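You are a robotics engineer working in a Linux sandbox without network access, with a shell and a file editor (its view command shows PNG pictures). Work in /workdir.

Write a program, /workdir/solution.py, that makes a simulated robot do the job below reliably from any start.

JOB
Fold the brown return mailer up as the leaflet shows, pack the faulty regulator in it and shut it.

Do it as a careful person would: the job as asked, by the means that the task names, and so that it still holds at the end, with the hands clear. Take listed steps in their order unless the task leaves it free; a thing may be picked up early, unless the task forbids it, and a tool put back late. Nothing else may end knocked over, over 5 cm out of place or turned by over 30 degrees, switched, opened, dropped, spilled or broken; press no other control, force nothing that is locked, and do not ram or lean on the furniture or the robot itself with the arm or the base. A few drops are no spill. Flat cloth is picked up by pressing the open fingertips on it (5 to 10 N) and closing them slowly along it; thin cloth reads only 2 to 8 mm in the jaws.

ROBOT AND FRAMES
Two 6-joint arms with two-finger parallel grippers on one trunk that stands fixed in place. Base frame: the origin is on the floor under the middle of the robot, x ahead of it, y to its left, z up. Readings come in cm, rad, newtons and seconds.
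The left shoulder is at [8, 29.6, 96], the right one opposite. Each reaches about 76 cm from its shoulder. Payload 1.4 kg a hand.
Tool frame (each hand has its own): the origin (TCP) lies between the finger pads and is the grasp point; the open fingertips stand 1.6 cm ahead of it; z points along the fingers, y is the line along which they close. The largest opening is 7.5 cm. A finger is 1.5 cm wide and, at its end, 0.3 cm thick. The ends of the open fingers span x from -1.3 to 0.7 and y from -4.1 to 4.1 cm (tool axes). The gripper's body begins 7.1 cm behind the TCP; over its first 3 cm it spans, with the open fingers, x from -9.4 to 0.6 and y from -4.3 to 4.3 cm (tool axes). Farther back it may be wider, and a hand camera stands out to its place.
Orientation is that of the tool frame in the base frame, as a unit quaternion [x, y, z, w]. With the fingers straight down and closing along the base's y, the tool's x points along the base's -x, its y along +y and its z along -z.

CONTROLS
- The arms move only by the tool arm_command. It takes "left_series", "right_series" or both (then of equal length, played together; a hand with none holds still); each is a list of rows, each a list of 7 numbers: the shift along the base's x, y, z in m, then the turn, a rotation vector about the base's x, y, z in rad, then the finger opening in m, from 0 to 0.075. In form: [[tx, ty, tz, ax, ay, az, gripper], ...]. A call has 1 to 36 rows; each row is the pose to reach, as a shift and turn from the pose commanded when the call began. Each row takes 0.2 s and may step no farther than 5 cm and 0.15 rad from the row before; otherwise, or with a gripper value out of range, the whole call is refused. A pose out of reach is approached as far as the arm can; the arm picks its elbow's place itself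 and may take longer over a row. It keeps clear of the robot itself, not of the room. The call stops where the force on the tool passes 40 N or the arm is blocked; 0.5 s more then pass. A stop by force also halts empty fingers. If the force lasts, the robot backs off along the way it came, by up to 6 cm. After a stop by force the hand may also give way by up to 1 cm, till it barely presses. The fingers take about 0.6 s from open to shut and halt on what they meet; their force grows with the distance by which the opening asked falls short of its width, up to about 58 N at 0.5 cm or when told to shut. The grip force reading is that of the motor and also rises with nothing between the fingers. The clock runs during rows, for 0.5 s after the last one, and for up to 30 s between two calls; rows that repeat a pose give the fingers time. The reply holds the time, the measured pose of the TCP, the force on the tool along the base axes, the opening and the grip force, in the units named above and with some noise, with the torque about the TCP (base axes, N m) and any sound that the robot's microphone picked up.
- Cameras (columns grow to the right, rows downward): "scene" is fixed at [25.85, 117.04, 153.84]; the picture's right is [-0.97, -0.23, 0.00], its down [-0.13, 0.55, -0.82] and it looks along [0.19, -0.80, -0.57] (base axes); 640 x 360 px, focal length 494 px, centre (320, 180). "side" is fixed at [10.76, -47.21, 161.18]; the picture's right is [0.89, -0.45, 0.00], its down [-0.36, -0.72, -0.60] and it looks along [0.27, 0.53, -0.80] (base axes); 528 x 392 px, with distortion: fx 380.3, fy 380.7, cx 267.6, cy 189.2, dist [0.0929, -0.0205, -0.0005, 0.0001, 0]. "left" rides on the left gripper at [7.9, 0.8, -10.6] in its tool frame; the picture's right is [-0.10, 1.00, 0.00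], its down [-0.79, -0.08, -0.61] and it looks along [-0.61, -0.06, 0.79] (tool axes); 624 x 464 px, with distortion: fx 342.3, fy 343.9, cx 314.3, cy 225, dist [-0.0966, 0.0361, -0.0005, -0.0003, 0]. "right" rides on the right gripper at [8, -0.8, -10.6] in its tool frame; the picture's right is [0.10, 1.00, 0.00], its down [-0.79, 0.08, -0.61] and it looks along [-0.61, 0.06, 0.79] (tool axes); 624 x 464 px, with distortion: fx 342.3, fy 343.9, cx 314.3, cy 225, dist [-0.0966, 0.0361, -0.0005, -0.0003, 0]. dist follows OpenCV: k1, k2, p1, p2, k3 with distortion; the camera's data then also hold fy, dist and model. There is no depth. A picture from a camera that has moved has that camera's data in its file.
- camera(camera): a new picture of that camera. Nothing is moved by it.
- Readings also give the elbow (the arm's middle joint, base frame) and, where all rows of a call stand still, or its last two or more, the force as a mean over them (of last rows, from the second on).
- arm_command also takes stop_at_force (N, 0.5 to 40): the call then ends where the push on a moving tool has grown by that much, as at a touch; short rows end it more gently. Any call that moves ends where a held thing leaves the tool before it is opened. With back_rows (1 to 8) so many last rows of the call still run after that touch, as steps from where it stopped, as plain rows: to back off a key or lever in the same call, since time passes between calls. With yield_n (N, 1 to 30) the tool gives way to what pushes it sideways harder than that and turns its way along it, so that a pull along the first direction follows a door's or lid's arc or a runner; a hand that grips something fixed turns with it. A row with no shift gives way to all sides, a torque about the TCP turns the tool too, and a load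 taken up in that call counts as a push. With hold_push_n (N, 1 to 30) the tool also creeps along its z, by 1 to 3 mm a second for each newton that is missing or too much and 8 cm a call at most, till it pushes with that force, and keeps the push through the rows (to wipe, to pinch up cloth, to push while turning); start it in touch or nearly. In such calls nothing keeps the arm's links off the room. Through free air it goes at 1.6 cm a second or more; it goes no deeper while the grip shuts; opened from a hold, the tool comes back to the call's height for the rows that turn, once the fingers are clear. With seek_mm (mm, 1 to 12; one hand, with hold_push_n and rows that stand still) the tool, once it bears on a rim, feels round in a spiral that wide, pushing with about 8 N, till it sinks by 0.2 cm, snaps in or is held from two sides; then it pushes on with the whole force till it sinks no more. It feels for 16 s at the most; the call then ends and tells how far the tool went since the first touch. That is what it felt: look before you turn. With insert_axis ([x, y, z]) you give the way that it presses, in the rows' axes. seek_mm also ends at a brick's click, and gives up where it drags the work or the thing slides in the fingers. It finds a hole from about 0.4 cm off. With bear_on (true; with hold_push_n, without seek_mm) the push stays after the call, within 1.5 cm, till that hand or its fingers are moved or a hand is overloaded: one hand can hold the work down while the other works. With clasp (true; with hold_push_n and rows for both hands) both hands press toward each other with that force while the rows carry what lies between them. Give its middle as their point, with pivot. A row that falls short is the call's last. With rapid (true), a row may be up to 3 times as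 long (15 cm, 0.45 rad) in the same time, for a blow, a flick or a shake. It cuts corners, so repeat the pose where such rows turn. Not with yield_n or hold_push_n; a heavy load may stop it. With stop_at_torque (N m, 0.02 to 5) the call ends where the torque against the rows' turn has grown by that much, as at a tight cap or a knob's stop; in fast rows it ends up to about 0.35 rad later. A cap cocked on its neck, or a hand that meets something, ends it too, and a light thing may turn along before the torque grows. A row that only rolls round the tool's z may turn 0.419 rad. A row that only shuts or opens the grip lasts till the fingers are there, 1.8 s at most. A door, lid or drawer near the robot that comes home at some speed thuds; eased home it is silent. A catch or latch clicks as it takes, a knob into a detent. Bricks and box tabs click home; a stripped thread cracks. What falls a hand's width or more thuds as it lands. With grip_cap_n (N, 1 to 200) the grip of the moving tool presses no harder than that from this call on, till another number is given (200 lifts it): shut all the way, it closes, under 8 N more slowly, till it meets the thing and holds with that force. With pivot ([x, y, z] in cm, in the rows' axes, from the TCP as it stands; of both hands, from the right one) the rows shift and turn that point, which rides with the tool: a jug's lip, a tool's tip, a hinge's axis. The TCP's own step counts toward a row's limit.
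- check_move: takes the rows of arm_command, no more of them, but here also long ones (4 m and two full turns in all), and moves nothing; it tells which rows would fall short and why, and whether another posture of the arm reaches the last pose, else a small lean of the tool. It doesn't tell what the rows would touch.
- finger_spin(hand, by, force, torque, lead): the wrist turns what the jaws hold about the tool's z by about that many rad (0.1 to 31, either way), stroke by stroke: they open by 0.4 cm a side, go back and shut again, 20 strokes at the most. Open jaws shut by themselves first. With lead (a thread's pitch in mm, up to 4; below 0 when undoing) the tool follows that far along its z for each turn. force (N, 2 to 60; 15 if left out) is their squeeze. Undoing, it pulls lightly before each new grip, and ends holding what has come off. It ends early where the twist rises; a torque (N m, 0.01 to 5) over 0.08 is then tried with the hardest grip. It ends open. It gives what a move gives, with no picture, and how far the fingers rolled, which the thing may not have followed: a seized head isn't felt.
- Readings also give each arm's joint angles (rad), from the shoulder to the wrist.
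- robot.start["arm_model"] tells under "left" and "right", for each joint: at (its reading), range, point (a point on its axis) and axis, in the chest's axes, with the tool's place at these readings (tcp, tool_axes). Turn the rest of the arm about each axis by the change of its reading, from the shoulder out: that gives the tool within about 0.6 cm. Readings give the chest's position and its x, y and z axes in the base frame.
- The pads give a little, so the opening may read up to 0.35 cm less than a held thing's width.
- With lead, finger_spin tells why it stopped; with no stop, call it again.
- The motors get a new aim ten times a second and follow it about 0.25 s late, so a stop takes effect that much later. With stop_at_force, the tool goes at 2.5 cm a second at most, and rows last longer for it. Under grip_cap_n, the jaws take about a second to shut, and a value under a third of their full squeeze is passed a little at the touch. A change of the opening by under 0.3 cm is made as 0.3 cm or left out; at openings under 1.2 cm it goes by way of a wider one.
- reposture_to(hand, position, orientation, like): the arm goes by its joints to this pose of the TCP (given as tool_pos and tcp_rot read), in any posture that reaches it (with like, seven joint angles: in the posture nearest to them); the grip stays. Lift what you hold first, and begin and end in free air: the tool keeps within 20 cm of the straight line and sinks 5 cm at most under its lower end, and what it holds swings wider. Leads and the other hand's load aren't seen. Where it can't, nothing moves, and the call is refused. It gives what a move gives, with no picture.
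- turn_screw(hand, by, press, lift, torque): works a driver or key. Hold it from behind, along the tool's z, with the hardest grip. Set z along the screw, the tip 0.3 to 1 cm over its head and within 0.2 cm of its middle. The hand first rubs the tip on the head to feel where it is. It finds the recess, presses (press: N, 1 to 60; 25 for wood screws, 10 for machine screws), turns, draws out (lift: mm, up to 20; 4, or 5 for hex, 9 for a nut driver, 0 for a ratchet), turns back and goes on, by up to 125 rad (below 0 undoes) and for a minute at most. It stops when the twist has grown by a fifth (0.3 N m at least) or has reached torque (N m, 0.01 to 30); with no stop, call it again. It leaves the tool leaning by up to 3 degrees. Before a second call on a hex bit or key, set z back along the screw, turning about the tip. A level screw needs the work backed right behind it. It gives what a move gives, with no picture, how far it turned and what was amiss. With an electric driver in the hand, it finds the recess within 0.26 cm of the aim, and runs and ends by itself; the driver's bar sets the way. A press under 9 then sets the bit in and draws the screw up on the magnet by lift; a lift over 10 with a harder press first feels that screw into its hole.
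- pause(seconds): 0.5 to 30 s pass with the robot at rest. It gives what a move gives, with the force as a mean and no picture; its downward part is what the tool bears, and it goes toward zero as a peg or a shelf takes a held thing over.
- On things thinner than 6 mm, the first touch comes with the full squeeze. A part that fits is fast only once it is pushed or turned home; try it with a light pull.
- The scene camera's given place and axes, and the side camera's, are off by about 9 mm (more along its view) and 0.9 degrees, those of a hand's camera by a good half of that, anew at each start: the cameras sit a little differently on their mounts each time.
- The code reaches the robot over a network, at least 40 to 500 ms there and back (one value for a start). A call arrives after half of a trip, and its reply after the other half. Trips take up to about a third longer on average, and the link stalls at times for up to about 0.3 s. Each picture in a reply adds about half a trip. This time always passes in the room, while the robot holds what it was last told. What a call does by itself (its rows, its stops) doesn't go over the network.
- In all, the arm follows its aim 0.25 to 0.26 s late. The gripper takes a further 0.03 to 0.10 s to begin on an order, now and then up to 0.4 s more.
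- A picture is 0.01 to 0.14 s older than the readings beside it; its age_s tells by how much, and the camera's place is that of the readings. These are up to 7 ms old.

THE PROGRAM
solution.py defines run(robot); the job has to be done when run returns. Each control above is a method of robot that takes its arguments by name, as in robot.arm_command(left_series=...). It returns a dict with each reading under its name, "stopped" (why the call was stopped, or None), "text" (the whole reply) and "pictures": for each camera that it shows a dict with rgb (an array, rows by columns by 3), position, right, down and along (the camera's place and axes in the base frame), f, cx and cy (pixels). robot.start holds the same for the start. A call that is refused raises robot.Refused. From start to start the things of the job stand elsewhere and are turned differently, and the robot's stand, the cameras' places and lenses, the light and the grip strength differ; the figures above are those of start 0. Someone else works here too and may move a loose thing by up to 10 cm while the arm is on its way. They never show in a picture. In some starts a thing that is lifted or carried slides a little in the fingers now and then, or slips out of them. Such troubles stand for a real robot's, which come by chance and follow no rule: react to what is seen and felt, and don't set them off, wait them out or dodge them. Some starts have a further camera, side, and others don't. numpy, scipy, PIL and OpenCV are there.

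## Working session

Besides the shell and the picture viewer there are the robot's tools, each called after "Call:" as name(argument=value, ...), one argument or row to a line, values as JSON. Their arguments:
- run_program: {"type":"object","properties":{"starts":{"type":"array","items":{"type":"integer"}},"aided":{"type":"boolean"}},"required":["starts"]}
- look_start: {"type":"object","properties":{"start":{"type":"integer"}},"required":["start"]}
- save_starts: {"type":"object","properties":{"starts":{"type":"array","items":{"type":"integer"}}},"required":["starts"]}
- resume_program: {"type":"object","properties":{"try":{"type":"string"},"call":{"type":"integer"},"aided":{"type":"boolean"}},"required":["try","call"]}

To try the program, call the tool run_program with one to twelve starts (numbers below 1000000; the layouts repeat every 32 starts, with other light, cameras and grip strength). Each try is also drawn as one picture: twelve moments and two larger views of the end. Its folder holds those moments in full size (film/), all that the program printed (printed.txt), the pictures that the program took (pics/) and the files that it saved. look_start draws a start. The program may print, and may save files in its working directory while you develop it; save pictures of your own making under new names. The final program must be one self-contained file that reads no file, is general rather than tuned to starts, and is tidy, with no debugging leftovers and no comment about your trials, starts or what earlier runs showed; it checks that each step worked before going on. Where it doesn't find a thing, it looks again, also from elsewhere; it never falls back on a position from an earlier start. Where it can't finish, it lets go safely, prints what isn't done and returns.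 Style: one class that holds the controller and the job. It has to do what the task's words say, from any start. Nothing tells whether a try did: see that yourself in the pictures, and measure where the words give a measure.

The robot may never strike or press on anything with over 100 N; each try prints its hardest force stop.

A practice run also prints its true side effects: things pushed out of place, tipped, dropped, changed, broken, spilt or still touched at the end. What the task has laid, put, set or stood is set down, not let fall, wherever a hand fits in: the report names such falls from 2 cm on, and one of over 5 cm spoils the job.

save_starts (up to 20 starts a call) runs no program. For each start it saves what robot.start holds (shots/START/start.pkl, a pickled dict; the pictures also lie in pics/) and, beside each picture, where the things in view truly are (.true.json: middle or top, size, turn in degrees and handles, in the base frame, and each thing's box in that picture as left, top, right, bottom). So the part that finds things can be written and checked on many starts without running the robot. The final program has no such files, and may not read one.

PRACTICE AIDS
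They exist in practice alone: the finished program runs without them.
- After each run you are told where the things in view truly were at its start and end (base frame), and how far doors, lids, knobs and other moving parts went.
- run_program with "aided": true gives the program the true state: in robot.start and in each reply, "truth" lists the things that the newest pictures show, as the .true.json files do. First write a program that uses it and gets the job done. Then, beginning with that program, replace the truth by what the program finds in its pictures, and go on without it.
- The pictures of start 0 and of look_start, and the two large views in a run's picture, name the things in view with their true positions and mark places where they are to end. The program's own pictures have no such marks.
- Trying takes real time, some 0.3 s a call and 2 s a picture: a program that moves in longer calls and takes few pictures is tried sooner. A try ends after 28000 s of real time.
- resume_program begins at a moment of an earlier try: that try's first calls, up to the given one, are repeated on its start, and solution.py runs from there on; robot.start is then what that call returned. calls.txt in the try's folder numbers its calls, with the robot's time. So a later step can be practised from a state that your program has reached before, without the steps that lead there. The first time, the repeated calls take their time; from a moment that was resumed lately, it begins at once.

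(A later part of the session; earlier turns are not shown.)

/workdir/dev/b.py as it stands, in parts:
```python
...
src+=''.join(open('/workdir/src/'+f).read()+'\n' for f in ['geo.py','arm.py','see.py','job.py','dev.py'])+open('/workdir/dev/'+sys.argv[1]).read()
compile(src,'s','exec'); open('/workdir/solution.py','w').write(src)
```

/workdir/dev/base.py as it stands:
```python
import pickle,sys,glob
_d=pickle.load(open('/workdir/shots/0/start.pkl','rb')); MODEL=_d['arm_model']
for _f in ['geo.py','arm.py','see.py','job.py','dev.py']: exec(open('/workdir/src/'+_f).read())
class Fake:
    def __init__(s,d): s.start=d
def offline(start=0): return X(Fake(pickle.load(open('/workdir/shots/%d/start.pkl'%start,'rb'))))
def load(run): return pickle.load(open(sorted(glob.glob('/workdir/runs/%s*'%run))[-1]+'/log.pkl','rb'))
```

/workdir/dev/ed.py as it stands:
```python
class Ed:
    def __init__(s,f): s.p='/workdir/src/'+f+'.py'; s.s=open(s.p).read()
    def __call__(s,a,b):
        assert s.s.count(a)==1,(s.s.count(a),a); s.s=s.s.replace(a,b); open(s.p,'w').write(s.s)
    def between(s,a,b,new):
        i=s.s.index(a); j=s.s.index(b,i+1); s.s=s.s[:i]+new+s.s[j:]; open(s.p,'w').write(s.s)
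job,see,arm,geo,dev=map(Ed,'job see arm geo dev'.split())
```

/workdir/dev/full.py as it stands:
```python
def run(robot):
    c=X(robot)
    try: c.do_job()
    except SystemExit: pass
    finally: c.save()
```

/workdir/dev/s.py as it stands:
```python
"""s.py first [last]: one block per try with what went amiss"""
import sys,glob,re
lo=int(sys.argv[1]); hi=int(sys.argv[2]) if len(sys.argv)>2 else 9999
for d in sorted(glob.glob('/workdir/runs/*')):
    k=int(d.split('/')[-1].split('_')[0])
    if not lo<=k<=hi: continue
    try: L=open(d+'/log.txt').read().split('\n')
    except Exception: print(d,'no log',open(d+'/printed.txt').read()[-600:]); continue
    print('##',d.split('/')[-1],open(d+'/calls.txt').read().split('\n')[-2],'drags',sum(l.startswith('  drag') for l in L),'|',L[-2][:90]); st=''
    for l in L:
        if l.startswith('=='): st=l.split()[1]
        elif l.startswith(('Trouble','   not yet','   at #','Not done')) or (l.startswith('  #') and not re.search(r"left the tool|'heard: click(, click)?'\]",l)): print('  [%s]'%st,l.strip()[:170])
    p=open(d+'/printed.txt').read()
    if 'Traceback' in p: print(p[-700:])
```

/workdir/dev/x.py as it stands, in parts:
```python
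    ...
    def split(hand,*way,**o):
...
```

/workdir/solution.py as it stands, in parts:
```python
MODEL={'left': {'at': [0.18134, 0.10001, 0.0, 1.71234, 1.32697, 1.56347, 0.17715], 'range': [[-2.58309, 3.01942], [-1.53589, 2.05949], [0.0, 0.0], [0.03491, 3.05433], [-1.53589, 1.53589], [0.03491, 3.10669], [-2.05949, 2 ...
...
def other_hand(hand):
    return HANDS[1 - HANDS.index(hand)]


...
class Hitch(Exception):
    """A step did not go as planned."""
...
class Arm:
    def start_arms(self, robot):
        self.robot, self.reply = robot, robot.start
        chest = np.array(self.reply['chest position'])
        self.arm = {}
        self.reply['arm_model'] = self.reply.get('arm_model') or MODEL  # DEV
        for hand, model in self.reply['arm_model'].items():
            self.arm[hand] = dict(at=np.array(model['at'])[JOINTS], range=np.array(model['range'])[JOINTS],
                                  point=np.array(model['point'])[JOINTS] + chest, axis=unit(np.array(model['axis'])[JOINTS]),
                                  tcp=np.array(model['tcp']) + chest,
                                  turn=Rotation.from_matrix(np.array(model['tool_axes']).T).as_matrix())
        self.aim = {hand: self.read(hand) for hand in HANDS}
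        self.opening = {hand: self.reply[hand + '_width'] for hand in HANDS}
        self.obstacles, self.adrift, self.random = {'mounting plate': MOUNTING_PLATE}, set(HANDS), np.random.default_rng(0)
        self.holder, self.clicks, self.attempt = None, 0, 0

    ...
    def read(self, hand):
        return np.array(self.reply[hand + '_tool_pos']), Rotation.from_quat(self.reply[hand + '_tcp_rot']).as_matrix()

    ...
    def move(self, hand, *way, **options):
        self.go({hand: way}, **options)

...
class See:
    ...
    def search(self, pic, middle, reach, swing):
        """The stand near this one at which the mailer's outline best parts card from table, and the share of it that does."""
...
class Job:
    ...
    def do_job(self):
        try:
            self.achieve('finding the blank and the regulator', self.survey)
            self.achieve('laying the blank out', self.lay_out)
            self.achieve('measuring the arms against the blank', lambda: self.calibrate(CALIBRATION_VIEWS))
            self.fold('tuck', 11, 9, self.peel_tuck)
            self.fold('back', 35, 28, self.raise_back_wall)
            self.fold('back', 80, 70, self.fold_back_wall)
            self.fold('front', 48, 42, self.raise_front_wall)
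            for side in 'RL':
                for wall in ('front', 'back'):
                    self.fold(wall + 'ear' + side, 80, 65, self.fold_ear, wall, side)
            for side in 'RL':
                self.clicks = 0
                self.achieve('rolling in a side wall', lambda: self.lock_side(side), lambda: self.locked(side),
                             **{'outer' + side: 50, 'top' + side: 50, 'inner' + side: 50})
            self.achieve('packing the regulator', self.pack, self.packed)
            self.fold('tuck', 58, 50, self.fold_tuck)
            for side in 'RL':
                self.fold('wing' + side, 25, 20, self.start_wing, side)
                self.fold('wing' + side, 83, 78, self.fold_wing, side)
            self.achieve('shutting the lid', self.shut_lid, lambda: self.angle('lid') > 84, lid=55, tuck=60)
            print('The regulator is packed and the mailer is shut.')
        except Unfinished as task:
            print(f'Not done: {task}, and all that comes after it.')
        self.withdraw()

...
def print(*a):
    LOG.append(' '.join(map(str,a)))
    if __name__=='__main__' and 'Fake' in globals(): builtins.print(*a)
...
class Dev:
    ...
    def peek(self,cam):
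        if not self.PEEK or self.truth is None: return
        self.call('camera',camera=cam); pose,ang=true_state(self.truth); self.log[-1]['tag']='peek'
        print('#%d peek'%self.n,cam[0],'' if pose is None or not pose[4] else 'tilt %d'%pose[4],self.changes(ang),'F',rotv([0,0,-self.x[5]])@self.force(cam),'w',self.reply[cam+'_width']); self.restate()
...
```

Call:
resume_program(
  try="094_start47",
  call=263,
  aided=true,
)

```text
start 47: the program ran to its end; ended at 795 s after 38 calls; force stops 0; side effects: rp mailer front is still touched; picture: runs/097_start47/film.png
truly, at the start (base frame, cm): brown return mailer middle [49.6, 32.7, 74.1], turned 50.0 degrees; faulty regulator middle [50.5, -6.0, 76.0], turned 151.0 degrees; brown return mailer inside top [49.3, 32.9, 74.3], turned 50.0 degrees; brown return mailer left lid wing middle [30.4, 35.6, 74.1], turned to 0.0 degrees (shut 90.0, open 0.0); brown return mailer left back ear middle [35.9, 29.2, 74.1], turned to 0.0 degrees (shut 90.0, open 0.0); brown return mailer lid middle [37.0, 43.3, 74.1], turned to -0.0 degrees (shut 90.0, open 0.0); brown return mailer back wall middle [43.2, 38.1, 74.1], turned to -0.0 degrees (shut 90.0, open 0.0); brown return mailer left outer wall middle [41.8, 23.5, 74.1], turned to -0.0 degrees (shut 90.0, open 0.0); brown return mailer left wall top middle [39.9, 21.2, 74.1], turned to 0.0 degrees (shut 90.0, open 0.0); brown return mailer left inner wall middle [38.0, 19.0, 74.1], turned to 0.0 degrees (shut 90.0, open 0.0); brown return mailer tuck flap middle [31.1, 48.3, 74.1], turned to -0.0 degrees (shut 90.0, open 0.0); brown return mailer right lid wing middle [43.4, 51.1, 74.1], turned to 0.0 degrees (shut 90.0, open 0.0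); brown return mailer left front ear middle [48.4, 18.7, 74.1], turned to -0.0 degrees (shut 90.0, open 0.0); brown return mailer right back ear middle [50.7, 46.7, 74.1], turned to 0.0 degrees (shut 90.0, open 0.0); brown return mailer front wall middle [55.9, 27.4, 74.1], turned to 0.0 degrees (shut 90.0, open 0.0); brown return mailer right outer wall middle [57.3, 41.9, 74.1], turned to -0.0 degrees (shut 90.0, open 0.0)
truly, at the end (base frame, cm): brown return mailer middle [40.2, 26.8, 74.2], turned -82.0 degrees; faulty regulator middle [50.5, -6.0, 76.0], turned 151.0 degrees; brown return mailer inside top [40.6, 26.9, 74.3], turned -82.0 degrees; brown return mailer front wall middle [34.6, 26.0, 76.8], turned to 89.5 degrees (shut 90.0, open 0.0); brown return mailer left front ear middle [35.8, 34.8, 76.7], turned to 99.3 degrees (shut 90.0, open 0.0); brown return mailer right wall top middle [41.5, 17.9, 79.4], turned to 92.6 degrees (shut 90.0, open 0.0); brown return mailer left back ear middle [42.1, 36.2, 76.7], turned to 88.6 degrees (shut 90.0, open 0.0); brown return mailer left outer wall middle [38.5, 38.7, 74.2], turned to 0.8 degrees (shut 90.0, open 0.0); brown return mailer right lid wing middle [47.3, 17.6, 85.1], turned to 0.1 degrees (shut 90.0, open 0.0); brown return mailer right front ear middle [38.3, 17.4, 76.7], turned to 89.5 degrees (shut 90.0, open 0.0); brown return mailer right outer wall middle [41.5, 17.5, 76.8], turned to 89.5 degrees (shut 90.0, open 0.0); brown return mailer right inner wall middle [41.4, 18.2, 76.8], turned to 86.6 degrees (shut 90.0, open 0.0); brown return mailer back wall middle [45.8, 27.6, 76.8], turned to 89.9 degrees (shut 90.0, open 0.0); brown return mailer left wall top middle [38.1, 41.6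, 74.2], turned to -0.2 degrees (shut 90.0, open 0.0); brown return mailer right back ear middle [44.6, 18.3, 76.7], turned to 89.5 degrees (shut 90.0, open 0.0); brown return mailer lid middle [45.8, 27.6, 85.0], turned to -0.1 degrees (shut 90.0, open 0.0)
truly, parts that move: brown return mailer left lid wing turns from 90 (shut) to 0 (open) degrees: 0 at the start, 0 to 0.1 on the way, 0.1 at the end; brown return mailer left back ear turns from 90 (shut) to 0 (open) degrees: 0 at the start, -51.6 to 149.5 on the way, 88.6 at the end; brown return mailer lid turns from 90 (shut) to 0 (open) degrees: -0 at the start, -10.3 to 16.5 on the way, -0.1 at the end; brown return mailer back wall turns from 90 (shut) to 0 (open) degrees: -0 at the start, -0.1 to 152.6 on the way, 89.9 at the end; brown return mailer left outer wall turns from 90 (shut) to 0 (open) degrees: -0 at the start, -0.2 to 5.6 on the way, 0.8 at the end; brown return mailer left wall top turns from 90 (shut) to 0 (open) degrees: 0 at the start, -0.3 to 0 on the way, -0.2 at the end; brown return mailer left inner wall turns from 90 (shut) to 0 (open) degrees: 0 at the start, 0 to 0.3 on the way, 0.2 at the end; brown return mailer tuck flap turns from 90 (shut) to 0 (open) degrees: -0 at the start, -0 to 50.3 on the way, 20 at the end
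12 301 #300 peek r  topR 94 innerR 86 F [ 0.7  -2.74 18.5 ] w 0.0
```

```bash
cd /workdir && cat runs/097*/log.txt | cut -c1-150
```

```text
== 12 rolling in a side wall 263
#266 r (42.3 27.5 -81) err(-0.7 0.4 0.2) front 54 | front=57 995/34 76%234 s15 
#270 l (42.5 27.4 -80) err(-0.5 0.3 0.4)  |  519/9 86%186 s5 
   pinch 0.22
#275 r (40.3 27.1 -81) err(-0.3 0.4 0.9) front 89 |  563/49 82%347 s10 f0.42
#278 r (40.4 27.3 -80) err(-0.2 0.6 0.9)  |  162/9 88%179 s4 
#284 r (40.6 27.4 -81) err(-0.0 0.7 0.8) back 91 |  530/17 92%240 s8 
   plan right outerR tilt 17 margin 0.10 gap 0.1 1 41
#290 peek r  outerR 90 topR 99 innerR 36 F [ 3.09 -1.52  2.9 ] w 3.69
#292 peek r  topR 73 innerR 107 F [ 7.92 -7.29  4.6 ] w 0.87
  #293 ['heard: click, click']
#297 r (40.0 27.5 -81) err(-0.2 0.7 0.5) topR 80 innerR 99 | topR!(80)=91 innerR!(99)=89 531/147 86%149 s8 
#300 peek r  topR 94 innerR 86 F [ 0.7  -2.74 18.5 ] w 0.0
```

```bash
cd /workdir && cat src/geo.py
```

```text
import re
from collections import namedtuple

import numpy as np
import cv2
from scipy.sparse.csgraph import dijkstra
from scipy.spatial.transform import Rotation

HANDS = ('left', 'right')
TABLE = 74.0
CARD = 0.27
UP = np.array([0., 0., 1.])
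rad, deg = np.radians, np.degrees


def other_hand(hand):
    return HANDS[1 - HANDS.index(hand)]


def vec(*v):
    return np.array(v, float)


def unit(v):
    v = np.asarray(v, float)
    return v / np.linalg.norm(v, axis=-1, keepdims=True)


def rotv(v):
    return cv2.Rodrigues(np.asarray(v, float))[0]


def logr(R):
    return Rotation.from_matrix(R).as_rotvec()


def rotz(degrees):
    return rotv([0, 0, rad(degrees)])


def wrap(degrees):
    return (degrees + 180) % 360 - 180


def down(heading=0, pitch=0, roll=0):
    """Fingers down, the hand's camera behind them; pitch tips them ahead, roll to the left."""
    return rotz(heading) @ rotv([rad(roll), 0, 0]) @ rotv([0, -rad(pitch), 0]) @ np.diag([-1., 1, -1])


def build_panels():
    """The blank's panels: name, parent, a point of the crease, the way from it, corners.

    A corner's third number is 1 where the side that begins there is a cut edge.
    """
    panels = [('floor', None, (0, 0), (1, 0), [(-9.33, -5.65, 0), (9.33, -5.65, 0), (9.33, 5.65, 0), (-9.33, 5.65, 0)]),
              ('front', 'floor', (0, -5.645), (0, -1),
               [(-9, -5.645, 0), (-9, -10.95, 1), (-1.1, -10.95, 0), (1.1, -10.95, 1), (9, -10.95, 0), (9, -5.645, 0)]),
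              ('back', 'floor', (0, 5.645), (0, 1), [(-9, 5.645, 0), (9, 5.645, 0), (9, 10.965, 0), (-9, 10.965, 0)]),
              ('lid', 'back', (0, 10.965), (0, 1), [(-8.2, 10.965, 0), (8.2, 10.965, 0), (8.2, 21.92, 0), (-8.2, 21.92, 0)]),
              ('tuck', 'lid', (0, 21.92), (0, 1),
               [(-7.9, 21.92, 0), (7.9, 21.92, 1), (7.9, 24.7, 1), (7.4, 26.1, 1), (6, 26.6, 1), (-6, 26.6, 1),
                (-7.4, 26.1, 1), (-7.9, 24.7, 1)])]
    for side, s in (('L', -1), ('R', 1)):
        half = [('outer', 'floor', 9.327, [(9.327, -5.7, 1), (14.63, -5.7, 0), (14.63, 5.7, 1), (9.327, 5.7, 0)]),
                ('top', 'outer' + side, 14.63, [(14.63, -5.35, 1), (15.305, -5.35, 0), (15.305, 5.35, 1), (14.63, 5.35, 0)]),
                ('inner', 'top' + side, 15.305, [(15.305, -5.35, 1), (20.5, -5.25, 1), (20.5, 5.25, 1), (15.305, 5.35, 0)]),
                ('wing', 'lid', 8.2, [(8.2, 11.1, 0), (8.5, 11.1, 1), (10, 12.1, 1), (11.5, 13.7, 1), (12.6, 15.6, 1),
                                      (12.6, 19.7, 1), (8.2, 21.33, 0)])]
        for wall, t in (('front', -1), ('back', 1)):
            ear = [(9, 5.9, 1), (13.8, 5.9, 0), (14.1, 6.2, 1), (14.1, 9.3, 1), (11.7, 10.7, 1), (9, 10.7, 0)]
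            half.append((wall + 'ear', wall, 9.0, [(x, t * y, c) for x, y, c in ear]))
        panels += [(name + side, parent, (s * at, 0), (s, 0), [(s * x, y, c) for x, y, c in corners])
                   for name, parent, at, corners in half]
    return panels


PANELS = build_panels()
PANEL = {p[0]: i for i, p in enumerate(PANELS)}
PARENT = [PANEL.get(p[1]) for p in PANELS]
PIVOT = np.array([(*p[2], 0) for p in PANELS], float)
AXIS = np.cross([(*p[3], 0) for p in PANELS], UP)
CORNERS = [np.array(p[4], float) for p in PANELS]


def sides_of(corners):
    """Start, end, outward normal and kind of each side of a convex polygon."""
    a = np.c_[corners[:, :2], np.zeros(len(corners))]
    b = np.roll(a, -1, 0)
    n = unit(np.cross(b - a, UP))
    return a, b, n * np.sign(((a - a.mean(0)) * n).sum(1))[:, None], corners[:, 2]


def build_slabs():
    """Each panel as the planes (normals, offsets) that bound it."""
    slabs = []
    for corners in CORNERS:
        a, _, n, _ = sides_of(corners)
        slabs.append((np.vstack([n, UP, -UP]), np.r_[(a * n).sum(1), CARD / 2, CARD / 2]))
    return slabs


def build_rim(step=0.4):
    """Points along the cut edges and the creases: panel, place on the flat blank, outward normal, whether on a crease."""
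    rim = []
    for i, corners in enumerate(CORNERS[1:], 1):
        for a, b, n, cut in zip(*sides_of(corners)):
            fold = np.abs(np.cross([a - PIVOT[i], b - PIVOT[i]], AXIS[i])).max() < 0.01
            count = int(np.linalg.norm(b - a) / step) * int(cut or fold)
            for t in (np.arange(count) + .5) / max(count, 1):
                p = a + t * (b - a) + 0.1 * fold * n
                if not (abs(p[0]) > 20.4 and 1.8 < abs(p[1]) < 4.1):
                    rim.append((i, p, n, fold))
    return [np.array(column) for column in zip(*rim)]


def build_chain():
    """chain[i, j]: crease j carries panel i."""
    chain = np.eye(len(PANELS))
    for i in range(1, len(PANELS)):
        chain[i] += chain[PARENT[i]]
    return chain[:, 1:]


SLABS, CHAIN = build_slabs(), build_chain()
RIM_PANEL, RIM_POINT, RIM_NORMAL, RIM_FOLD = build_rim()

# The estimate: the floor's place and turn, the creases, and for each arm its joints' offsets,
# their play in the present posture and the seat of its camera.
POSE, CREASES, STAND = slice(0, 6), slice(6, 22), [0, 1, 5]
OFFSET = {'left': slice(22, 28), 'right': slice(40, 46)}
PLAY = {'left': slice(28, 34), 'right': slice(46, 52)}
MOUNT = {'left': slice(34, 40), 'right': slice(52, 58)}
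STATES = 58


def crease(name):
    return 5 + PANEL[name]


def panel_frames(x):
    """Turn and shift of every panel from the flat blank to the base frame."""
    Rs, ts = [rotv([x[3], x[4], 0]) @ rotv([0, 0, x[5]])], [x[:3]]
    for i in range(1, len(PANELS)):
        R, up = rotv(AXIS[i] * x[5 + i]), PARENT[i]
        Rs.append(Rs[up] @ R)
        ts.append(Rs[up] @ (PIVOT[i] - R @ PIVOT[i]) + ts[up])
    return np.array(Rs), np.array(ts)


def carry(frames, panel, points, shift=True):
    return np.einsum('nij,nj->ni', frames[0][panel], points) + (frames[1][panel] if shift else 0)


def cast(frames, origin, rays):
    """For each ray and panel, the multiple of the ray at which it enters that panel."""
    hits = np.full((len(rays), len(PANELS)), np.inf)
    for i, (normals, offsets) in enumerate(SLABS):
        normals = normals @ frames[0][i].T
        along = rays @ normals.T
        at = (offsets - normals @ (origin - frames[1][i])) / np.where(np.abs(along) < 1e-9, 1e-9, along)
        enter = np.where(along < 0, at, 0).max(1)
        hit = enter < np.where(along < 0, np.inf, at).min(1)
        hits[hit, i] = enter[hit]
    return hits


def distance_to_panels(frames, points, moving=None):
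    """A lower bound of each point's distance from the nearest panel that the moving crease doesn't carry."""
    nearest = np.full(points.shape[:-1], np.inf)
    for (normals, offsets), R, t, creases in zip(SLABS, *frames, CHAIN):
        if moving == 'floor' or moving and creases[PANEL[moving] - 1]:
            continue
        beyond = np.maximum((points - t) @ (R @ normals.T) - offsets, 0)
        nearest = np.minimum(nearest, np.hypot(beyond[..., :-2].max(-1), beyond[..., -2:].max(-1)))
    return nearest


def project(pic, view, points):
    R, t = view
    local = (points - t) @ R
    z = np.maximum(local[..., 2], 1e-2)
    x, y = local[..., 0] / z, local[..., 1] / z
    if 'dist' in pic:
        k1, k2, p1, p2 = pic['dist'][:4]
        r2 = np.minimum(x * x + y * y, 2)
        f = 1 + k1 * r2 + k2 * r2 * r2
        xy = np.clip(x * y, -2, 2)
        x, y = x * f + 2 * p1 * xy + p2 * r2, y * f + 2 * p2 * xy + p1 * r2
    return np.stack([pic['f'] * x + pic['cx'], pic.get('fy', pic['f']) * y + pic['cy']], -1)


def rays_of(pic, view, pixels):
    K = np.array([[pic['f'], 0, pic['cx']], [0, pic.get('fy', pic['f']), pic['cy']], [0, 0, 1]])
    flat = cv2.undistortPoints(np.asarray(pixels, float).reshape(-1, 1, 2), K, np.asarray(pic.get('dist', np.zeros(5)), float))
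    return np.c_[flat[:, 0], np.ones(len(flat))] @ view[0].T


def given_view(pic):
    return Rotation.from_matrix(np.array([pic['right'], pic['down'], pic['along']]).T).as_matrix(), np.array(pic['position'], float)



def build_inland():
    """The flat blank as a map, four cells to the centimetre, of the distance from its outline."""
    chart = np.zeros((256, 256), np.uint8)
    for corners in CORNERS:
        cv2.fillConvexPoly(chart, np.round(corners[:, :2] * 4 + 128).astype(np.int32), 1)
    return cv2.distanceTransform(cv2.morphologyEx(chart, cv2.MORPH_CLOSE, np.ones((3, 3), np.uint8)), cv2.DIST_L2, 5) / 4


INLAND = build_inland()


def inland(points):
    cells = np.clip(np.round(points * 4).astype(int) + 128, 0, 255)
    return INLAND[cells[..., 1], cells[..., 0]]


def stood(stands, points):
    """Flat points as they lie for each stand (x, y, turn)."""
    place = (points @ (1, 1j)) * np.exp(1j * stands[..., 2, None]) + (stands[..., :2] @ (1, 1j))[..., None]
    return np.stack([place.real, place.imag], -1)
```

```bash
cd /workdir && sed -n '1,310p' src/see.py; sed -n '136,181p;352,423p' src/job.py
```

```text
PLAY_SIZE = rad(np.array([.15, .15, .15, .4, .5, .5]))
CAMERA, SIGHT = np.array([8, 0, -10.6]), unit([-0.35, 0, 0.94])
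EDGE_PLACES = np.arange(16, 44, 0.5)
LABEL_HEIGHT = TABLE + 3.1
FINGER_CORNER = np.array([[0.7, -3.87, 1.4], [0.7, 3.87, 1.4]])


def lattice(*axes):
    return np.stack(np.meshgrid(*axes, indexing='ij'), -1).reshape(-1, len(axes))


def sample(image, pixels):
    """The image at these pixels (rows by columns by 2), 0 outside it."""
    return cv2.remap(image, *np.moveaxis(pixels.astype(np.float32), -1, 0), cv2.INTER_LINEAR)


def find_fingertip(rgb, pixel, reach=36, zoom=4):
    """The topmost point of the dark finger near this pixel, if the ground behind it is bright."""
    u, v = np.round(pixel).astype(int)
    patch = rgb[v - reach:v + reach + 10, u - reach:u + reach, 0].astype(np.float32)
    patch = cv2.resize(patch, None, fx=zoom, fy=zoom, interpolation=cv2.INTER_CUBIC)
    ground, finger = np.median(patch[:reach * zoom // 2]), np.percentile(patch[-10 * zoom:], 15)
    if ground < finger * 1.6 + 15:
        return None
    mask = (patch < (ground + finger) / 2).astype(np.uint8)
    mask = cv2.morphologyEx(mask, cv2.MORPH_OPEN, cv2.getStructuringElement(cv2.MORPH_ELLIPSE, (15, 15)))
    count, labels, stats, _ = cv2.connectedComponentsWithStats(mask)
    if count < 2:
        return None
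    ys, xs = np.nonzero(labels == 1 + stats[1:, 4].argmax())
    if ys.min() < 2:
        return None
    return np.array([xs[ys < ys.min() + 3 * zoom].mean() + .5, ys.min()]) / zoom - .5 + (u - reach, v - reach)


class See:
    def start_estimate(self):
        self.x = np.zeros(STATES)
        spread = np.full(STATES, rad(0.1))
        self.x[2], spread[:3] = TABLE + CARD / 2, 0.05
        for hand in HANDS:
            spread[OFFSET[hand]], spread[PLAY[hand]] = rad(np.array([.6, .6, .8, 2, 2, 2])), PLAY_SIZE
            spread[MOUNT[hand]] = [.3, .3, .3, .008, .008, .008]
        self.P, self.before = np.diag(spread ** 2), self.x.copy()
        self.seen_from = {hand: self.joints(hand) for hand in HANDS}
        self.edge, self.edge_votes, self.grey = 22.0, np.zeros(len(EDGE_PLACES)), {}
        self.tray, self.regulator, self.fixed = None, None, []

    def expect(self, index, value, spread):
        """Forget what was known of these states and take a new guess."""
        index = np.atleast_1d(np.arange(STATES)[index])
        self.P[index, :] = self.P[:, index] = 0
        self.P[index, index] = np.square(spread)
        if value is not None:
            self.x[index] = value

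    def loosen(self, index, spread):
        self.P[index, index] += np.square(spread)

    def view(self, pic, x=None):
        """Turn and place of a picture's camera, and its shift and turn for each state."""
        hand, x, J = pic['camera'], self.x if x is None else x, np.zeros((6, STATES))
        if hand not in HANDS:
            return given_view(pic), J
        (R, t), (p0, R0), (p1, R1) = given_view(pic), self.read(hand), self.tool(hand, x)
        mount = x[MOUNT[hand]]
        t = p1 + R1 @ (R0.T @ (t - p0) + mount[:3])
        _, _, axes, points = self.forward(hand, self.joints(hand) + self.misreading(hand, x))
        J[:, OFFSET[hand]] = J[:, PLAY[hand]] = np.vstack([np.cross(axes, t - points).T, axes.T])
        J[:, MOUNT[hand]] = np.kron(np.eye(2), R1)
        return (R1 @ rotv(mount[3:]) @ R0.T @ R, t), J

    def bare_table(self, view, rays):
        """Which rays meet the table where only the mailer can lie."""
        spot = view[1][:2] + rays[:, :2] * (TABLE - view[1][2]) / np.minimum(rays[:, 2:], -1e-3)
        bare = (spot[:, 0] > self.edge + 1) & (spot[:, 0] < self.edge + 42) & (spot[:, 1] > -35) & (spot[:, 1] < 62)
        return bare if self.tray is None else bare & (np.linalg.norm(spot - self.tray[:2], axis=1) > 12)

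    def develop(self, camera, pic):
        """Add maps of how brown and how bright each pixel is, where an arm hides things, and what is surely card (1) or not (-1)."""
        pic = dict(pic, camera=camera)
        height, width = pic['rgb'].shape[:2]
        smooth = cv2.GaussianBlur(pic['rgb'].astype(np.float32), (0, 0), 0.7) + 6
        brown, bright = np.log(smooth[..., 0] / smooth[..., 2]), np.log(smooth.mean(2))
        view, pixels = self.view(pic)[0], lattice(np.arange(4, height, 8), np.arange(4, width, 8))[:, ::-1]
        rays = rays_of(pic, view, pixels)
        bare = self.bare_table(view, rays)
        bright -= np.percentile(bright, 85)
        tint, light = brown[4::8, 4::8].ravel(), bright[4::8, 4::8].ravel()
        table = bare & (light > -0.6) & (tint < self.grey.get(camera, 9) + 0.15)
        if table.sum() > 100:
            self.grey[camera] = np.median(tint[table & (tint < np.percentile(tint[table], 20) + 0.12)])
        brown -= self.grey.get(camera, 0.2)
        hidden = ((bright < -0.72) & (brown < 0.18)) | (bright < -1.45)
        hidden = cv2.dilate(cv2.morphologyEx(hidden.astype(np.uint8), cv2.MORPH_OPEN, np.ones((7, 7), np.uint8)), np.ones((5, 5), np.uint8))
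        for hand in HANDS:
            centres, radii = self.balls(hand, self.joints(hand)[None] + self.x[OFFSET[hand]], 0)
            for centre, radius in zip(centres[0, -6:], radii[-6:]):
                depth = (centre - view[1]) @ view[0][:, 2]
                if hand != camera and depth > 8:
                    cv2.circle(hidden, np.round(project(pic, view, centre)).astype(int), int(radius * pic['f'] / depth), 1, -1)
        bare = cv2.resize(bare.reshape(-1, len(range(4, width, 8))).astype(np.float32), (width, height))
        card = np.minimum(np.clip((brown - 0.19) / 0.1, -1, 1), bare) * (1 - hidden)
        return dict(pic, brown=brown, bright=bright, hidden=hidden.astype(np.float32), card=card, pixels=pixels)

    def search(self, pic, middle, reach, swing):
        """The stand near this one at which the mailer's outline best parts card from table, and the share of it that does."""
        view, x = self.view(pic)[0], self.x.copy()
        for step, turn, gap in ((2, 8, 1.3), (0.5, 2, 0.6)):
            x[STAND] = middle
            frames = panel_frames(x)
            inside, outside = (carry(frames, RIM_PANEL, RIM_POINT + side * gap * RIM_NORMAL) for side in (-1, 1))
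            clear = np.flatnonzero(np.isinf(cast(frames, view[1], outside - view[1]).min(1)))[::3]
            probes = np.vstack([inside[clear], outside[clear]])
            flat = (probes[:, :2] - middle[:2]) @ rotv(middle[2] * UP)[:2, :2]
            changes = lattice(*(np.arange(-most, most + 0.01, by) for most, by in ((reach, step), (reach, step), (swing, turn))))
            stands, scores = middle + changes * (1, 1, rad(1)), []
            for some in np.array_split(stands, len(stands) // 2000 + 1):
                points = np.dstack([stood(some, flat), np.tile(probes[:, 2], (len(some), 1))])
                scores.append(sample(pic['card'], project(pic, view, points)) @ np.repeat([0.5, -0.5], len(clear)) / len(clear))
            scores = np.concatenate(scores)
            best = (scores - 0.002 * np.linalg.norm(changes / (step, step, turn), axis=1)).argmax()
            middle, reach, swing = stands[best], 2, 8
        return middle, scores[best]

    def overlap(self, pic, x):
        """How many of the picture's cells agree with this estimate as to where card is, and how many don't."""
        view, card = self.view(pic, x)[0], pic['card'][4::8, 4::8].ravel()
        sure = (card > 0.5) | (card < -0.95)
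        covered = np.isfinite(cast(panel_frames(x), view[1], rays_of(pic, view, pic['pixels'])[sure]).min(1, initial=np.inf))
        return (covered & (card[sure] > 0)).sum(), (covered != (card[sure] > 0)).sum()

    def edge_model(self, pic, view, frames, x):
        """The edges that should show: panel, point on the blank, way across in the picture, and what lies either side."""
        count = len(RIM_PANEL)
        panel, fold, face = np.tile(RIM_PANEL, 2), np.tile(RIM_FOLD, 2), np.repeat([1., -1.], count)
        local, outward = np.tile(RIM_POINT, (2, 1)) + face[:, None] * UP * CARD / 2, np.tile(RIM_NORMAL, (2, 1))
        point, out = carry(frames, panel, local), carry(frames, panel, outward, False)
        normal = frames[0][panel, :, 2] * face[:, None]
        sight = unit(view[1] - point)
        face_shows = (normal * sight).sum(1) > 0.08
        pixel = project(pic, view, point)
        height, width = pic['rgb'].shape[:2]
        depth = (point - view[1]) @ view[0][:, 2]
        cut_width = (out * sight).sum(1) * CARD * pic['f'] / np.maximum(depth, 1)
        keep = np.where(face_shows, (cut_width < 0.7) | (cut_width > 1.5), cut_width > 0.7)
        keep &= ~fold | ((face < 0) & (x[5 + panel] > rad(55)))
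        keep &= (depth > 3) & (np.abs(pixel - (width / 2, height / 2)) < (width / 2 - 4, height / 2 - 4)).all(1)
        panel, fold, local, point, out, normal, pixel, face_shows, cut_width = (
            a[keep] for a in (panel, fold, local, point, out, normal, pixel, face_shows, cut_width))
        along = project(pic, view, point + 0.02 * np.cross(normal, out)) - pixel
        across = unit(along[:, ::-1] * (1, -1) + 1e-12)
        inward = np.where(face_shows[:, None], out, normal)
        across *= np.sign(((pixel - project(pic, view, point - 0.02 * inward)) * across).sum(1))[:, None]
        hits = cast(frames, view[1], point - view[1])
        hits[np.arange(len(panel)), panel] = np.inf
        seen = hits.min(1, initial=np.inf) > 0.995
        backed = np.zeros(len(panel), bool)
        for reach in (1.5, 4) if len(panel) else ():
            rays = rays_of(pic, view, pixel + reach * across)
            backed |= np.isfinite(cast(frames, view[1], rays).min(1)) | ~self.bare_table(view, rays)
        # kind 0: face | table, 1: face | cut, 2: cut | table, 3: cut | other, 4: face | other
        both = face_shows & (cut_width > 1.5)
        kind = np.where(fold, 4 * (both | backed), np.where(both, 1, np.where(face_shows, 4 * backed, 2 + backed)))
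        return panel[seen], local[seen], pixel[seen], across[seen], kind[seen]

    def edge_rows(self, pic, view, J_view, frames, x, panel, local, across):
        """The edges' pixels, and how far each state moves them across."""
        point = carry(frames, panel, local)
        pixel = project(pic, view, point)
        slope = np.stack([((project(pic, view, point + e * 1e-3) - pixel) * across).sum(1) for e in np.eye(3)], 1) * 1e3
        J = -np.c_[slope, np.cross(point - view[1], slope)] @ J_view
        J[:, POSE] = np.c_[slope, np.cross(point - x[:3], slope)]
        every = np.arange(1, len(PANELS))
        axes, pivots = carry(frames, every, AXIS[1:], False), carry(frames, every, PIVOT[1:])
        J[:, CREASES] = CHAIN[panel] * (np.cross(axes, point[:, None] - pivots) * slope[:, None]).sum(2)
        return pixel, J

    def edge_strength(self, pic, pixel, across, kind, offsets):
        """How much the picture looks like each edge at these offsets across it (0 to 1), and where it is hidden."""
        def at(name, shift):
            pixels = pixel[:, None] + (offsets + shift)[None, :, None] * across[:, None]
            return sample(pic[name], np.clip(pixels, 0, np.array(pic[name].shape[::-1]) - 1))
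        fades, lightens = at('brown', -1.5) - at('brown', 1.5), at('bright', 1.2) - at('bright', -1.2)
        bare, card = np.clip((0.35 - at('brown', 3.5)) / 0.15, 0, 1), np.clip((at('brown', -3) - 0.12) / 0.12, 0, 1)
        strength = np.choose(kind[:, None], [fades / 0.25 * bare * card, -lightens / 0.4 * card,
                                             (lightens / 0.5 + np.maximum(fades, 0) / 0.6) * bare,
                                             lightens / 0.4, np.hypot(lightens, fades) / 0.3 * card])
        hidden = np.maximum(at('hidden', -2), at('hidden', 2)) > 0.1
        return np.where(hidden, 0, np.tanh(np.maximum(strength, 0))), hidden

    def edges_found(self, pic, x, slack):
        """For each point of an edge that should show, how strongly it does so within this many pixels."""
        _, _, *edges = self.edge_model(pic, self.view(pic, x)[0], panel_frames(x), x)
        if not len(edges[0]):
            return np.zeros(0)
        strength, hidden = self.edge_strength(pic, *edges, np.arange(-slack, slack + 1.))
        return strength.max(1)[~hidden.any(1)]

    def fit(self, pic, x, rounds=(24, 16, 10, 6, 4, 3)):
        """Pull the estimate, beginning at x, onto the picture's edges."""
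        x, prior = x.copy(), np.linalg.inv(self.P)
        information = prior
        for widest in rounds:
            (view, J_view), frames = self.view(pic, x), panel_frames(x)
            panel, local, pixel, across, kind = self.edge_model(pic, view, frames, x)
            if len(panel) < 5:
                break
            _, J = self.edge_rows(pic, view, J_view, frames, x, panel, local, across)
            reach = np.clip(3 * np.sqrt(((J @ self.P) * J).sum(1)), 3, widest)
            offsets = np.arange(-widest - .5, widest + .6, 0.5)
            strength, _ = self.edge_strength(pic, pixel, across, kind, offsets)
            a, b, c = strength[:, :-2], strength[:, 1:-1], strength[:, 2:]
            peak = np.where((b >= a) & (b > c) & (b > 0.2) & (np.abs(offsets[1:-1]) <= reach[:, None]), b, 0)
            where = offsets[1:-1] + 0.25 * np.clip((a - c) / np.minimum(a - 2 * b + c, -1e-6), -1, 1)
            change = np.zeros(STATES)
            for share in (0.6, 0.4, 0.3, 0.25):
                width = np.maximum(reach * share, 0.9)
                miss = where - (J @ change)[:, None]
                vote = peak ** 2 * np.exp(-0.5 * (miss / width[:, None]) ** 2)
                total = vote.sum(1) + 1e-9
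                weight = total / (total + 0.15) / (1.6 * width) ** 2
                information = prior + J.T @ (J * weight[:, None])
                change = np.linalg.solve(information, J.T @ (weight * (vote * where).sum(1) / total) - prior @ (x - self.x))
            x += change
        return x, information

    def seat_camera(self, hand, pic):
        """Refine the camera's seat by where the open fingertips show."""
        def pixels(x):
            p, R = self.tool(hand, x)
            return project(pic, self.view(pic, x)[0], p + FINGER_CORNER @ R.T)
        expected = pixels(self.x)
        found = [find_fingertip(pic['rgb'], pixel) for pixel in expected]
        if any(tip is None for tip in found):
            return False
        H = np.zeros((4, STATES))
        for i in range(STATES)[MOUNT[hand]]:
            H[:, i] = (pixels(self.x + 1e-4 * np.eye(STATES)[i]) - expected).ravel() / 1e-4
        miss, S = (np.array(found) - expected).ravel(), H @ self.P @ H.T + 1.5 ** 2 * np.eye(4)
        if miss @ np.linalg.solve(S, miss) > 20:
            return False
        gain = np.linalg.solve(S, H @ self.P).T
        self.x, self.P = self.x + gain @ miss, self.P - gain @ H @ self.P
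        return True

    def moved_on(self, hand):
        """The joints' play is only partly what it was at the last look."""
        q = self.joints(hand)
        kept = np.ones(STATES)
        kept[PLAY[hand]] = 0.85 * np.exp(-np.linalg.norm(q - self.seen_from[hand]) / 0.8)
        self.seen_from[hand] = q
        self.x, self.P = self.x * kept, self.P * np.outer(kept, kept)
        self.P[PLAY[hand], PLAY[hand]] += np.diag((1 - kept[PLAY[hand]] ** 2) * PLAY_SIZE ** 2)

    def support(self, pic, x, names, angles):
        """How well the picture bears out the estimate x with these creases at these angles."""
        x = x.copy()
        x[[crease(name) for name in names]] = rad(angles)
        return (self.edges_found(pic, x, 5) - 0.3).sum() - 0.3 * self.overlap(pic, x)[1]

    def scan(self, pic, x, name, guess):
        """Try a crease at the angles about and between its former one and the one expected, with some favour for that."""
        low, high = sorted((guess, deg(self.before[crease(name)])))
        angles = np.r_[guess, np.arange(low - 16, high + 17, 3 if name in ('back', 'lid') else 5)]
        return rad(max(angles, key=lambda angle: self.support(pic, x, [name], angle) - min(((angle - guess) / 8) ** 2, 8)))

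    def likeliest(self, pic, names):
        """The angles of these creases, anywhere from flat to upright, that explain the picture best."""
        cases = lattice(*[np.linspace(0, 90, count) for count in ([19], [10, 7], [10, 4, 5])[len(names) - 1]])
        changes = np.abs(cases - deg(self.x[[crease(name) for name in names]])).mean(1)
        scores = [self.support(pic, self.x, names, angles) for angles in cases] - changes / 20
        return dict(zip(names, cases[scores.argmax()]))

    def track(self, pic, guesses, stand, least=0):
        """Fit the estimate to a hand's picture, beginning at this stand; False if that doesn't come out right."""
        before, begin = (self.x.copy(), self.P.copy()), self.x.copy()
        begin[STAND] += change_of(self.x[STAND], stand)
        if guesses:
            begin[STAND] = self.fit(pic, begin)[0][STAND]
        for name, guess in guesses.items():
            begin[crease(name)] = self.scan(pic, begin, name, guess)
            self.expect(crease(name), begin[crease(name)], rad(5))
        x, information = self.fit(pic, begin)
        self.surprise = (x - self.x) @ np.linalg.solve(self.P, x - self.x)  # DEV
        if (x - self.x) @ np.linalg.solve(self.P, x - self.x) > 40:
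            self.expect(STAND, begin[STAND], (1.5, 1.5, rad(4)))
            x, information = self.fit(pic, begin)
        (right, wrong), edges = self.overlap(pic, x), self.edges_found(pic, x, 2)
        share = ((edges > 0.3).sum() + 5) / (len(edges) + 7)
        self.seen = right, wrong, 100 * share, len(edges)  # DEV
        good = share > (0.42 if wrong < 40 + 0.2 * right else 0.53) and right >= least and wrong < 80 + right
        self.x, self.P = (x, np.linalg.inv(information)) if good else before
        return good

    def update(self, pic, guesses, reach=0, swing=0, touched=True):
        """Take in a hand's picture, first searching so far around; the guesses are for creases that have just been worked."""
        self.moved_on(pic['camera'])
        if touched:
            self.loosen(STAND, vec(0.3, 0.3, rad(1)))
            self.loosen(np.arange(STATES)[CREASES], np.where(np.abs(self.x[CREASES]) > 0.1, rad(1), rad(0.1)))
        for name in self.fixed:
            self.expect(crease(name), rad(90), rad(1))
        for name, guess in guesses.items():
            self.expect(crease(name), rad(guess), rad(20))
        if not reach and self.track(pic, guesses, self.x[STAND]):
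            return True
        stand, score = self.search(pic, self.x[STAND], reach or 12, swing or 32)
        self.found = stand * (1, 1, 57.3), score  # DEV
        return score > (0.3 if swing > 90 else 0.1) and self.track(pic, guesses, stand, 150)
    def survey(self):
        pics = [self.develop(camera, pic) for camera, pic in self.reply['pictures'].items()] if self.attempt == 0 else []
        if pics:
            stand, score = max((self.search(pic, vec(46, 15, 0), 20, 180) for pic in pics), key=lambda found: found[1])
            print('  start', stand * (1, 1, 57.3), score)  # DEV
            self.expect(STAND, stand, (4, 4, rad(8)))
            for pic in pics:
                self.note_table_edge(pic)
        self.find_mailer()
        self.calibrate(CALIBRATION_VIEWS[:3])
        self.find_regulator()
        self.tray = self.regulator
        corners = stood(self.tray, TRAY_HALF * lattice([-1, 1], [-1, 1]))
        self.obstacles['tray'] = vec(*corners.min(0), TABLE), vec(*corners.max(0), TABLE + 1.4)
        self.obstacles['back of the table'] = vec(self.edge + CLEAR_DEPTH + 3, -60, TABLE), vec(150, 60, TABLE + 26)
        self.park('right')

    def find_mailer(self, **creases):
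        """Look for the mailer, first where it was and then all over the table; these creases may or may not have been folded."""
        cases = [{name: deg(x[crease(name)]) for name in creases} for x in (self.x, self.before) if creases] + [creases]
        for place in [self.at(0, 4, 0)[:2], *SEARCH_PLACES]:
            for hand in HANDS[::1 if place[1] > 0 else -1]:
                try:
                    pic = self.look_from_afar(hand, vec(*place, TABLE + 2), 38)
                except Hitch:
                    continue
                found = any(self.update(pic, guesses, *around) for around in ((14, 40), (24, 180)) for guesses in cases)
                self.compare(hand, cases[0])  # DEV
                self.park(hand)
                if found:
                    return
        raise Hitch('the mailer is not to be seen')

    def calibrate(self, views):
        for hand in HANDS:
            for swing, pitch, roll, distance in views:
                try:
                    pic = self.look_from_afar(hand, self.at(0, 3, 0), distance, swing, pitch, roll)
                except Hitch:
                    continue
                self.seat_camera(hand, pic)
                if self.update(pic, {}, 12, 24, touched=False):
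                    self.note_table_edge(pic)
                self.compare(hand, {})  # DEV
            self.park(hand)

    # ---- front and back walls

    def peel_tuck(self, hand='left', upto=48):
        """Pin the lid just inside the crease with one finger and curl the flap up with the other."""
        squeeze, press = 12 + self.attempt, -25 * UP

        def pose(roll, opening, height=0.0, push=0 * UP, span=5.7):
            return Pose(vec(-3, 20.92, CARD + height), down(0, 12, roll), opening, vec(0.5, -span / 2 - 0.1, 1.6), push)
        poses = [pose(-3, 6.6, 3, span=6.6), pose(-3.5, 6.6, 0, -5 * UP, 6.6), pose(-3.5, 6.6, 0, press)]
        poses += [pose(roll, 4.3, 0, press - (0, (squeeze - 9) * (roll >= 0), 0)) for roll in np.r_[-3.5, 0, 2, 4, np.linspace(8, upto, 8)]]
        poses += [pose(upto, 7.5, 0, -5 * UP, 7.5), pose(upto, 7.5, 1, span=7.5), pose(upto / 2, 7.5, 7, span=7.5)]
        self.lay_out(6)
        touch, pin, pinch, *way = self.approach(hand, lambda: poses, 'tuck', grip_cap_n=squeeze)
        self.move(hand, touch, touch, pin, step=0.6)
        self.move(hand, *[pinch] * 6)
        self.move(hand, *way[:-3], *[way[-4]] * 8)
        self.peek(hand)  # DEV
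        self.move(hand, *way[-3:], step=1.5, grip_cap_n=200)
        self.look(hand, tuck=self.angle('tuck') + 18)

    def pin_floor(self, hand, place, turn, force=18):
        touch = Pose(vec(*place, CARD), turn, push=-4 * UP)
        above, *way = self.approach(hand, lambda: [backed_off(touch, 8), backed_off(touch, 1), touch, touch, touch._replace(push=-force * UP)])
        self.move(hand, above, step=2)
        self.move(hand, *way, step=0.6)

    def behind_back_wall(self, a, radius=4.45, lean=55, force=0.0):
        """The shut fingers so far from the wall's crease, behind the wall or the lid that prolongs it."""
        R, t = self.panel('back', back=a)
        return Pose(R @ (-3, 5.645 + radius, -np.interp(a, [120, 170], [0.5, 0.2])) + t, down(0, 15, -lean), push=force * R[:, 2])

    def push_back_wall(self, poses, pinned, ending, seconds, **guesses):
        """With the floor pinned at this y, lead the left hand through the poses, resting before the last few."""
        worker, holder = HANDS
        self.approach(worker, poses, 'back')
        stand = self.x[STAND]
        self.pin_floor(holder, (-1, pinned), down(0, 20, 55))
        if self.off(stand) > 2:
            raise Hitch('the mailer has moved')
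        way = self.plan(worker, self.placed(poses()), 'back')[1:]
        self.move(worker, *way[:-ending], step=1.5)
        self.wait(seconds)
        self.peek(worker)  # DEV
        self.move(worker, *way[-ending:])
        self.expect(crease('back'), rad(guesses['back']), rad(5))
        self.lift_off(holder)
        self.park(holder)
        self.overview(worker, (0, 5, 8), **guesses)

    def raise_back_wall(self):
        """Lift the lid by its tuck and reach in under it, so that the wall's crease gives and not the lid's."""
        def poses():
            edge = self.on_panel('tuck', (-3, 26.6, 0))[1]
            way = [Pose(vec(-3, edge + ahead, height), down(0, 15, -45)) for ahead, height in ((3, 5), (1.2, 1.3), (-0.3, 0.5))]
            steps = [(9, 19.6, 45), (17, 19.3, 50), (25, 18.9, 58), (33, 18, 66), (33, 14.6, 68), (32, 11.3, 68), (31, 8.5, 68)]
            steps += [(a, np.interp(a, [30, 90], [8.5, 7]), np.interp(a, [40, 100], [68, 54]), 3) for a in np.arange(36, 112, 5)]
            steps += [(95, 7, 56), (80, 7, 60), (65, 7.5, 64), (50, 8, 66), (35, 10, 66)]
            return way + [self.behind_back_wall(*step) for step in steps]
        if self.angle('back') + self.angle('lid') < 10:
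            self.lay_out(6)
        self.push_back_wall(poses, 0.5, 5, 8, back=60, lid=10, tuck=self.angle('tuck'))

    def fold_back_wall(self):
        """Swing wall and lid far over and keep them there, so that they spring back to upright."""
        def poses():
            steps = [(a, np.interp(a, [60, 110], [7, 4.45]), np.interp(a, [40, 70, 110, 150], [65, 58, 50, 30]),
                      np.interp(a, [60, 115, 150], [0, 5, 10])) for a in np.arange(156, min(self.angle('back'), 90) - 12, -5)[::-1]]
            steps += [(a, 4.45, lean) for a, lean in ((148, 33), (138, 39), (125, 45), (110, 52), (95, 55), (80, 55))]
            way = [self.behind_back_wall(*step) for step in steps]
            return [shifted(way[0], 0, 5, 1), *way, Pose(vec(-3, 14, 6), down(0, 15, -55))]
        self.push_back_wall(poses, -4, 7, 25, back=89, lid=0, tuck=self.angle('tuck'), backearL=-30, backearR=-30)
```

```bash
cd /workdir && python3 - <<'E'
exec(open('/workdir/dev/ed.py').read())
arm('''

class Unfinished(Exception):
    """A step failed at every attempt."""
''','')
job("except Unfinished as task:","except Hitch as task:")
job("raise Unfinished(task)","raise Hitch(task)")
job("            except (Hitch, self.robot.Refused) as hitch:\n                print(f'Trouble while {task}","            except self.troubles as hitch:\n                print(f'Trouble while {task}")
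job("                except (Hitch, self.robot.Refused) as hitch:\n                    print(f'Trouble while withdrawing","                except self.troubles as hitch:\n                    print(f'Trouble while withdrawing")
arm("        self.robot, self.reply = robot, robot.start\n","        self.robot, self.reply = robot, robot.start\n        self.troubles = Hitch, robot.Refused, ValueError, np.linalg.LinAlgError, cv2.error\n")
job("        self.move(hand, *way[:-8], step=1.5); self.peek(hand); self.move","        if self.PEEK: self.move(hand, *way[:-8], step=1.5); self.peek(hand); self.move")
geo("float)\n\n\n\ndef build_inland","float)\n\n\ndef build_inland")
geo("import numpy as np\nimport cv2\n","import cv2\nimport numpy as np\n")
E
sed -i 's/^class Fake:/class Fake:\n    Refused=KeyError/' dev/base.py
cat > dev/final.py <<'E'
"""final.py: merge src into the tidy one-class solution.py"""
import re,ast
def parts(name,cls):
    s=''.join(l for l in open('/workdir/src/%s.py'%name) if not l.rstrip().endswith('# DEV'))
    return s.split('class %s:\n'%cls) if cls else (s,'')
geo,arm,see,job=parts('geo',None),parts('arm','Arm'),parts('see','See'),parts('job','Job')
def cut(body,name):
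    m=re.search(r'    def %s\(.*\):\n((?:        .*\n)+)\n'%name,body); return m[1],body.replace(m[0],'')
(i1,armb),(i2,seeb)=cut(arm[1],'start_arms'),cut(see[1],'start_estimate')
def head(title): return '# ==== %s\n\n'%title
out='''"""Fold the return mailer, pack the faulty regulator in it and shut it. Lengths are in cm, forces in N.

A model of the blank's hinged panels is fitted to the edges in the hand cameras' pictures, together with what the arms misread.
Every move is planned in that model, and every fold is measured in it before the next one begins.
"""
'''+geo[0].rstrip()+'\n\n\n'+head('the arms')+arm[0].rstrip()+'\n\n\n'+head('the pictures')+see[0].rstrip()+'\n\n\n'+head('the job')+job[0].rstrip()+'''


class Packer:
    """The controller of both arms, the estimate of the mailer, and the job."""

    def __init__(self, robot):
'''+i1+i2+'\n'+job[1].rstrip()+'\n\n'+armb.rstrip()+'\n\n    # ---- seeing\n\n'+seeb.rstrip()+'''


def run(robot):
    Packer(robot).do_job()
'''
out=out.replace("def other_hand(",head('geometry and the blank')+"def other_hand(")
t=ast.parse(out); open('/workdir/solution.py','w').write(out)
assert not re.search(r'DEV|MODEL|truth|peek|compare',out)
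names={n.name for n in ast.walk(t) if isinstance(n,ast.FunctionDef)}|{n.id for s in t.body if isinstance(s,ast.Assign) for n in ast.walk(s) if isinstance(n,ast.Name) and isinstance(n.ctx,ast.Store)}
print(len(out.splitlines()),'lines; longest',max(map(len,out.splitlines())),'over 140:',sum(len(l)>140 for l in out.splitlines()),'unused:',[n for n in names if len(re.findall(r'\b%s\b'%n,out))<2])
E
python3 dev/final.py; python3 -m pyflakes solution.py 2>&1 | head; sed -n '/^class Packer/,/def achieve/p' solution.py | head -40; (echo "Dev.PEEK=False"; cat dev/full.py) > dev/quiet.py
```

```text
1687 lines; longest 153 over 140: 8 unused: ['__init__', 'run']
python3.13: No module named pyflakes
class Packer:
    """The controller of both arms, the estimate of the mailer, and the job."""

    def __init__(self, robot):
        self.robot, self.reply = robot, robot.start
        self.troubles = Hitch, robot.Refused, ValueError, np.linalg.LinAlgError, cv2.error
        chest = np.array(self.reply['chest position'])
        self.arm = {}
        for hand, model in self.reply['arm_model'].items():
            self.arm[hand] = dict(at=np.array(model['at'])[JOINTS], range=np.array(model['range'])[JOINTS],
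                                  point=np.array(model['point'])[JOINTS] + chest, axis=unit(np.array(model['axis'])[JOINTS]),
                                  tcp=np.array(model['tcp']) + chest,
                                  turn=Rotation.from_matrix(np.array(model['tool_axes']).T).as_matrix())
        self.aim = {hand: self.read(hand) for hand in HANDS}
        self.opening = {hand: self.reply[hand + '_width'] for hand in HANDS}
        self.obstacles, self.adrift, self.random = {'mounting plate': MOUNTING_PLATE}, set(HANDS), np.random.default_rng(0)
        self.holder, self.clicks, self.attempt = None, 0, 0
        self.x = np.zeros(STATES)
        spread = np.full(STATES, rad(0.1))
        self.x[2], spread[:3] = TABLE + CARD / 2, 0.05
        for hand in HANDS:
            spread[OFFSET[hand]], spread[PLAY[hand]] = rad(np.array([.6, .6, .8, 2, 2, 2])), PLAY_SIZE
            spread[MOUNT[hand]] = [.3, .3, .3, .008, .008, .008]
        self.P, self.before = np.diag(spread ** 2), self.x.copy()
        self.seen_from = {hand: self.joints(hand) for hand in HANDS}
        self.edge, self.edge_votes, self.grey = 22.0, np.zeros(len(EDGE_PLACES)), {}
        self.tray, self.regulator, self.fixed = None, None, []

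    # ---- the job

    def do_job(self):
        try:
            self.achieve('finding the blank and the regulator', self.survey)
            self.achieve('laying the blank out', self.lay_out)
            self.achieve('measuring the arms against the blank', lambda: self.calibrate(CALIBRATION_VIEWS))
            self.fold('tuck', 11, 9, self.peel_tuck)
            self.fold('back', 35, 28, self.raise_back_wall)
            self.fold('back', 80, 70, self.fold_back_wall)
            self.fold('front', 48, 42, self.raise_front_wall)
            for side in 'RL':
```

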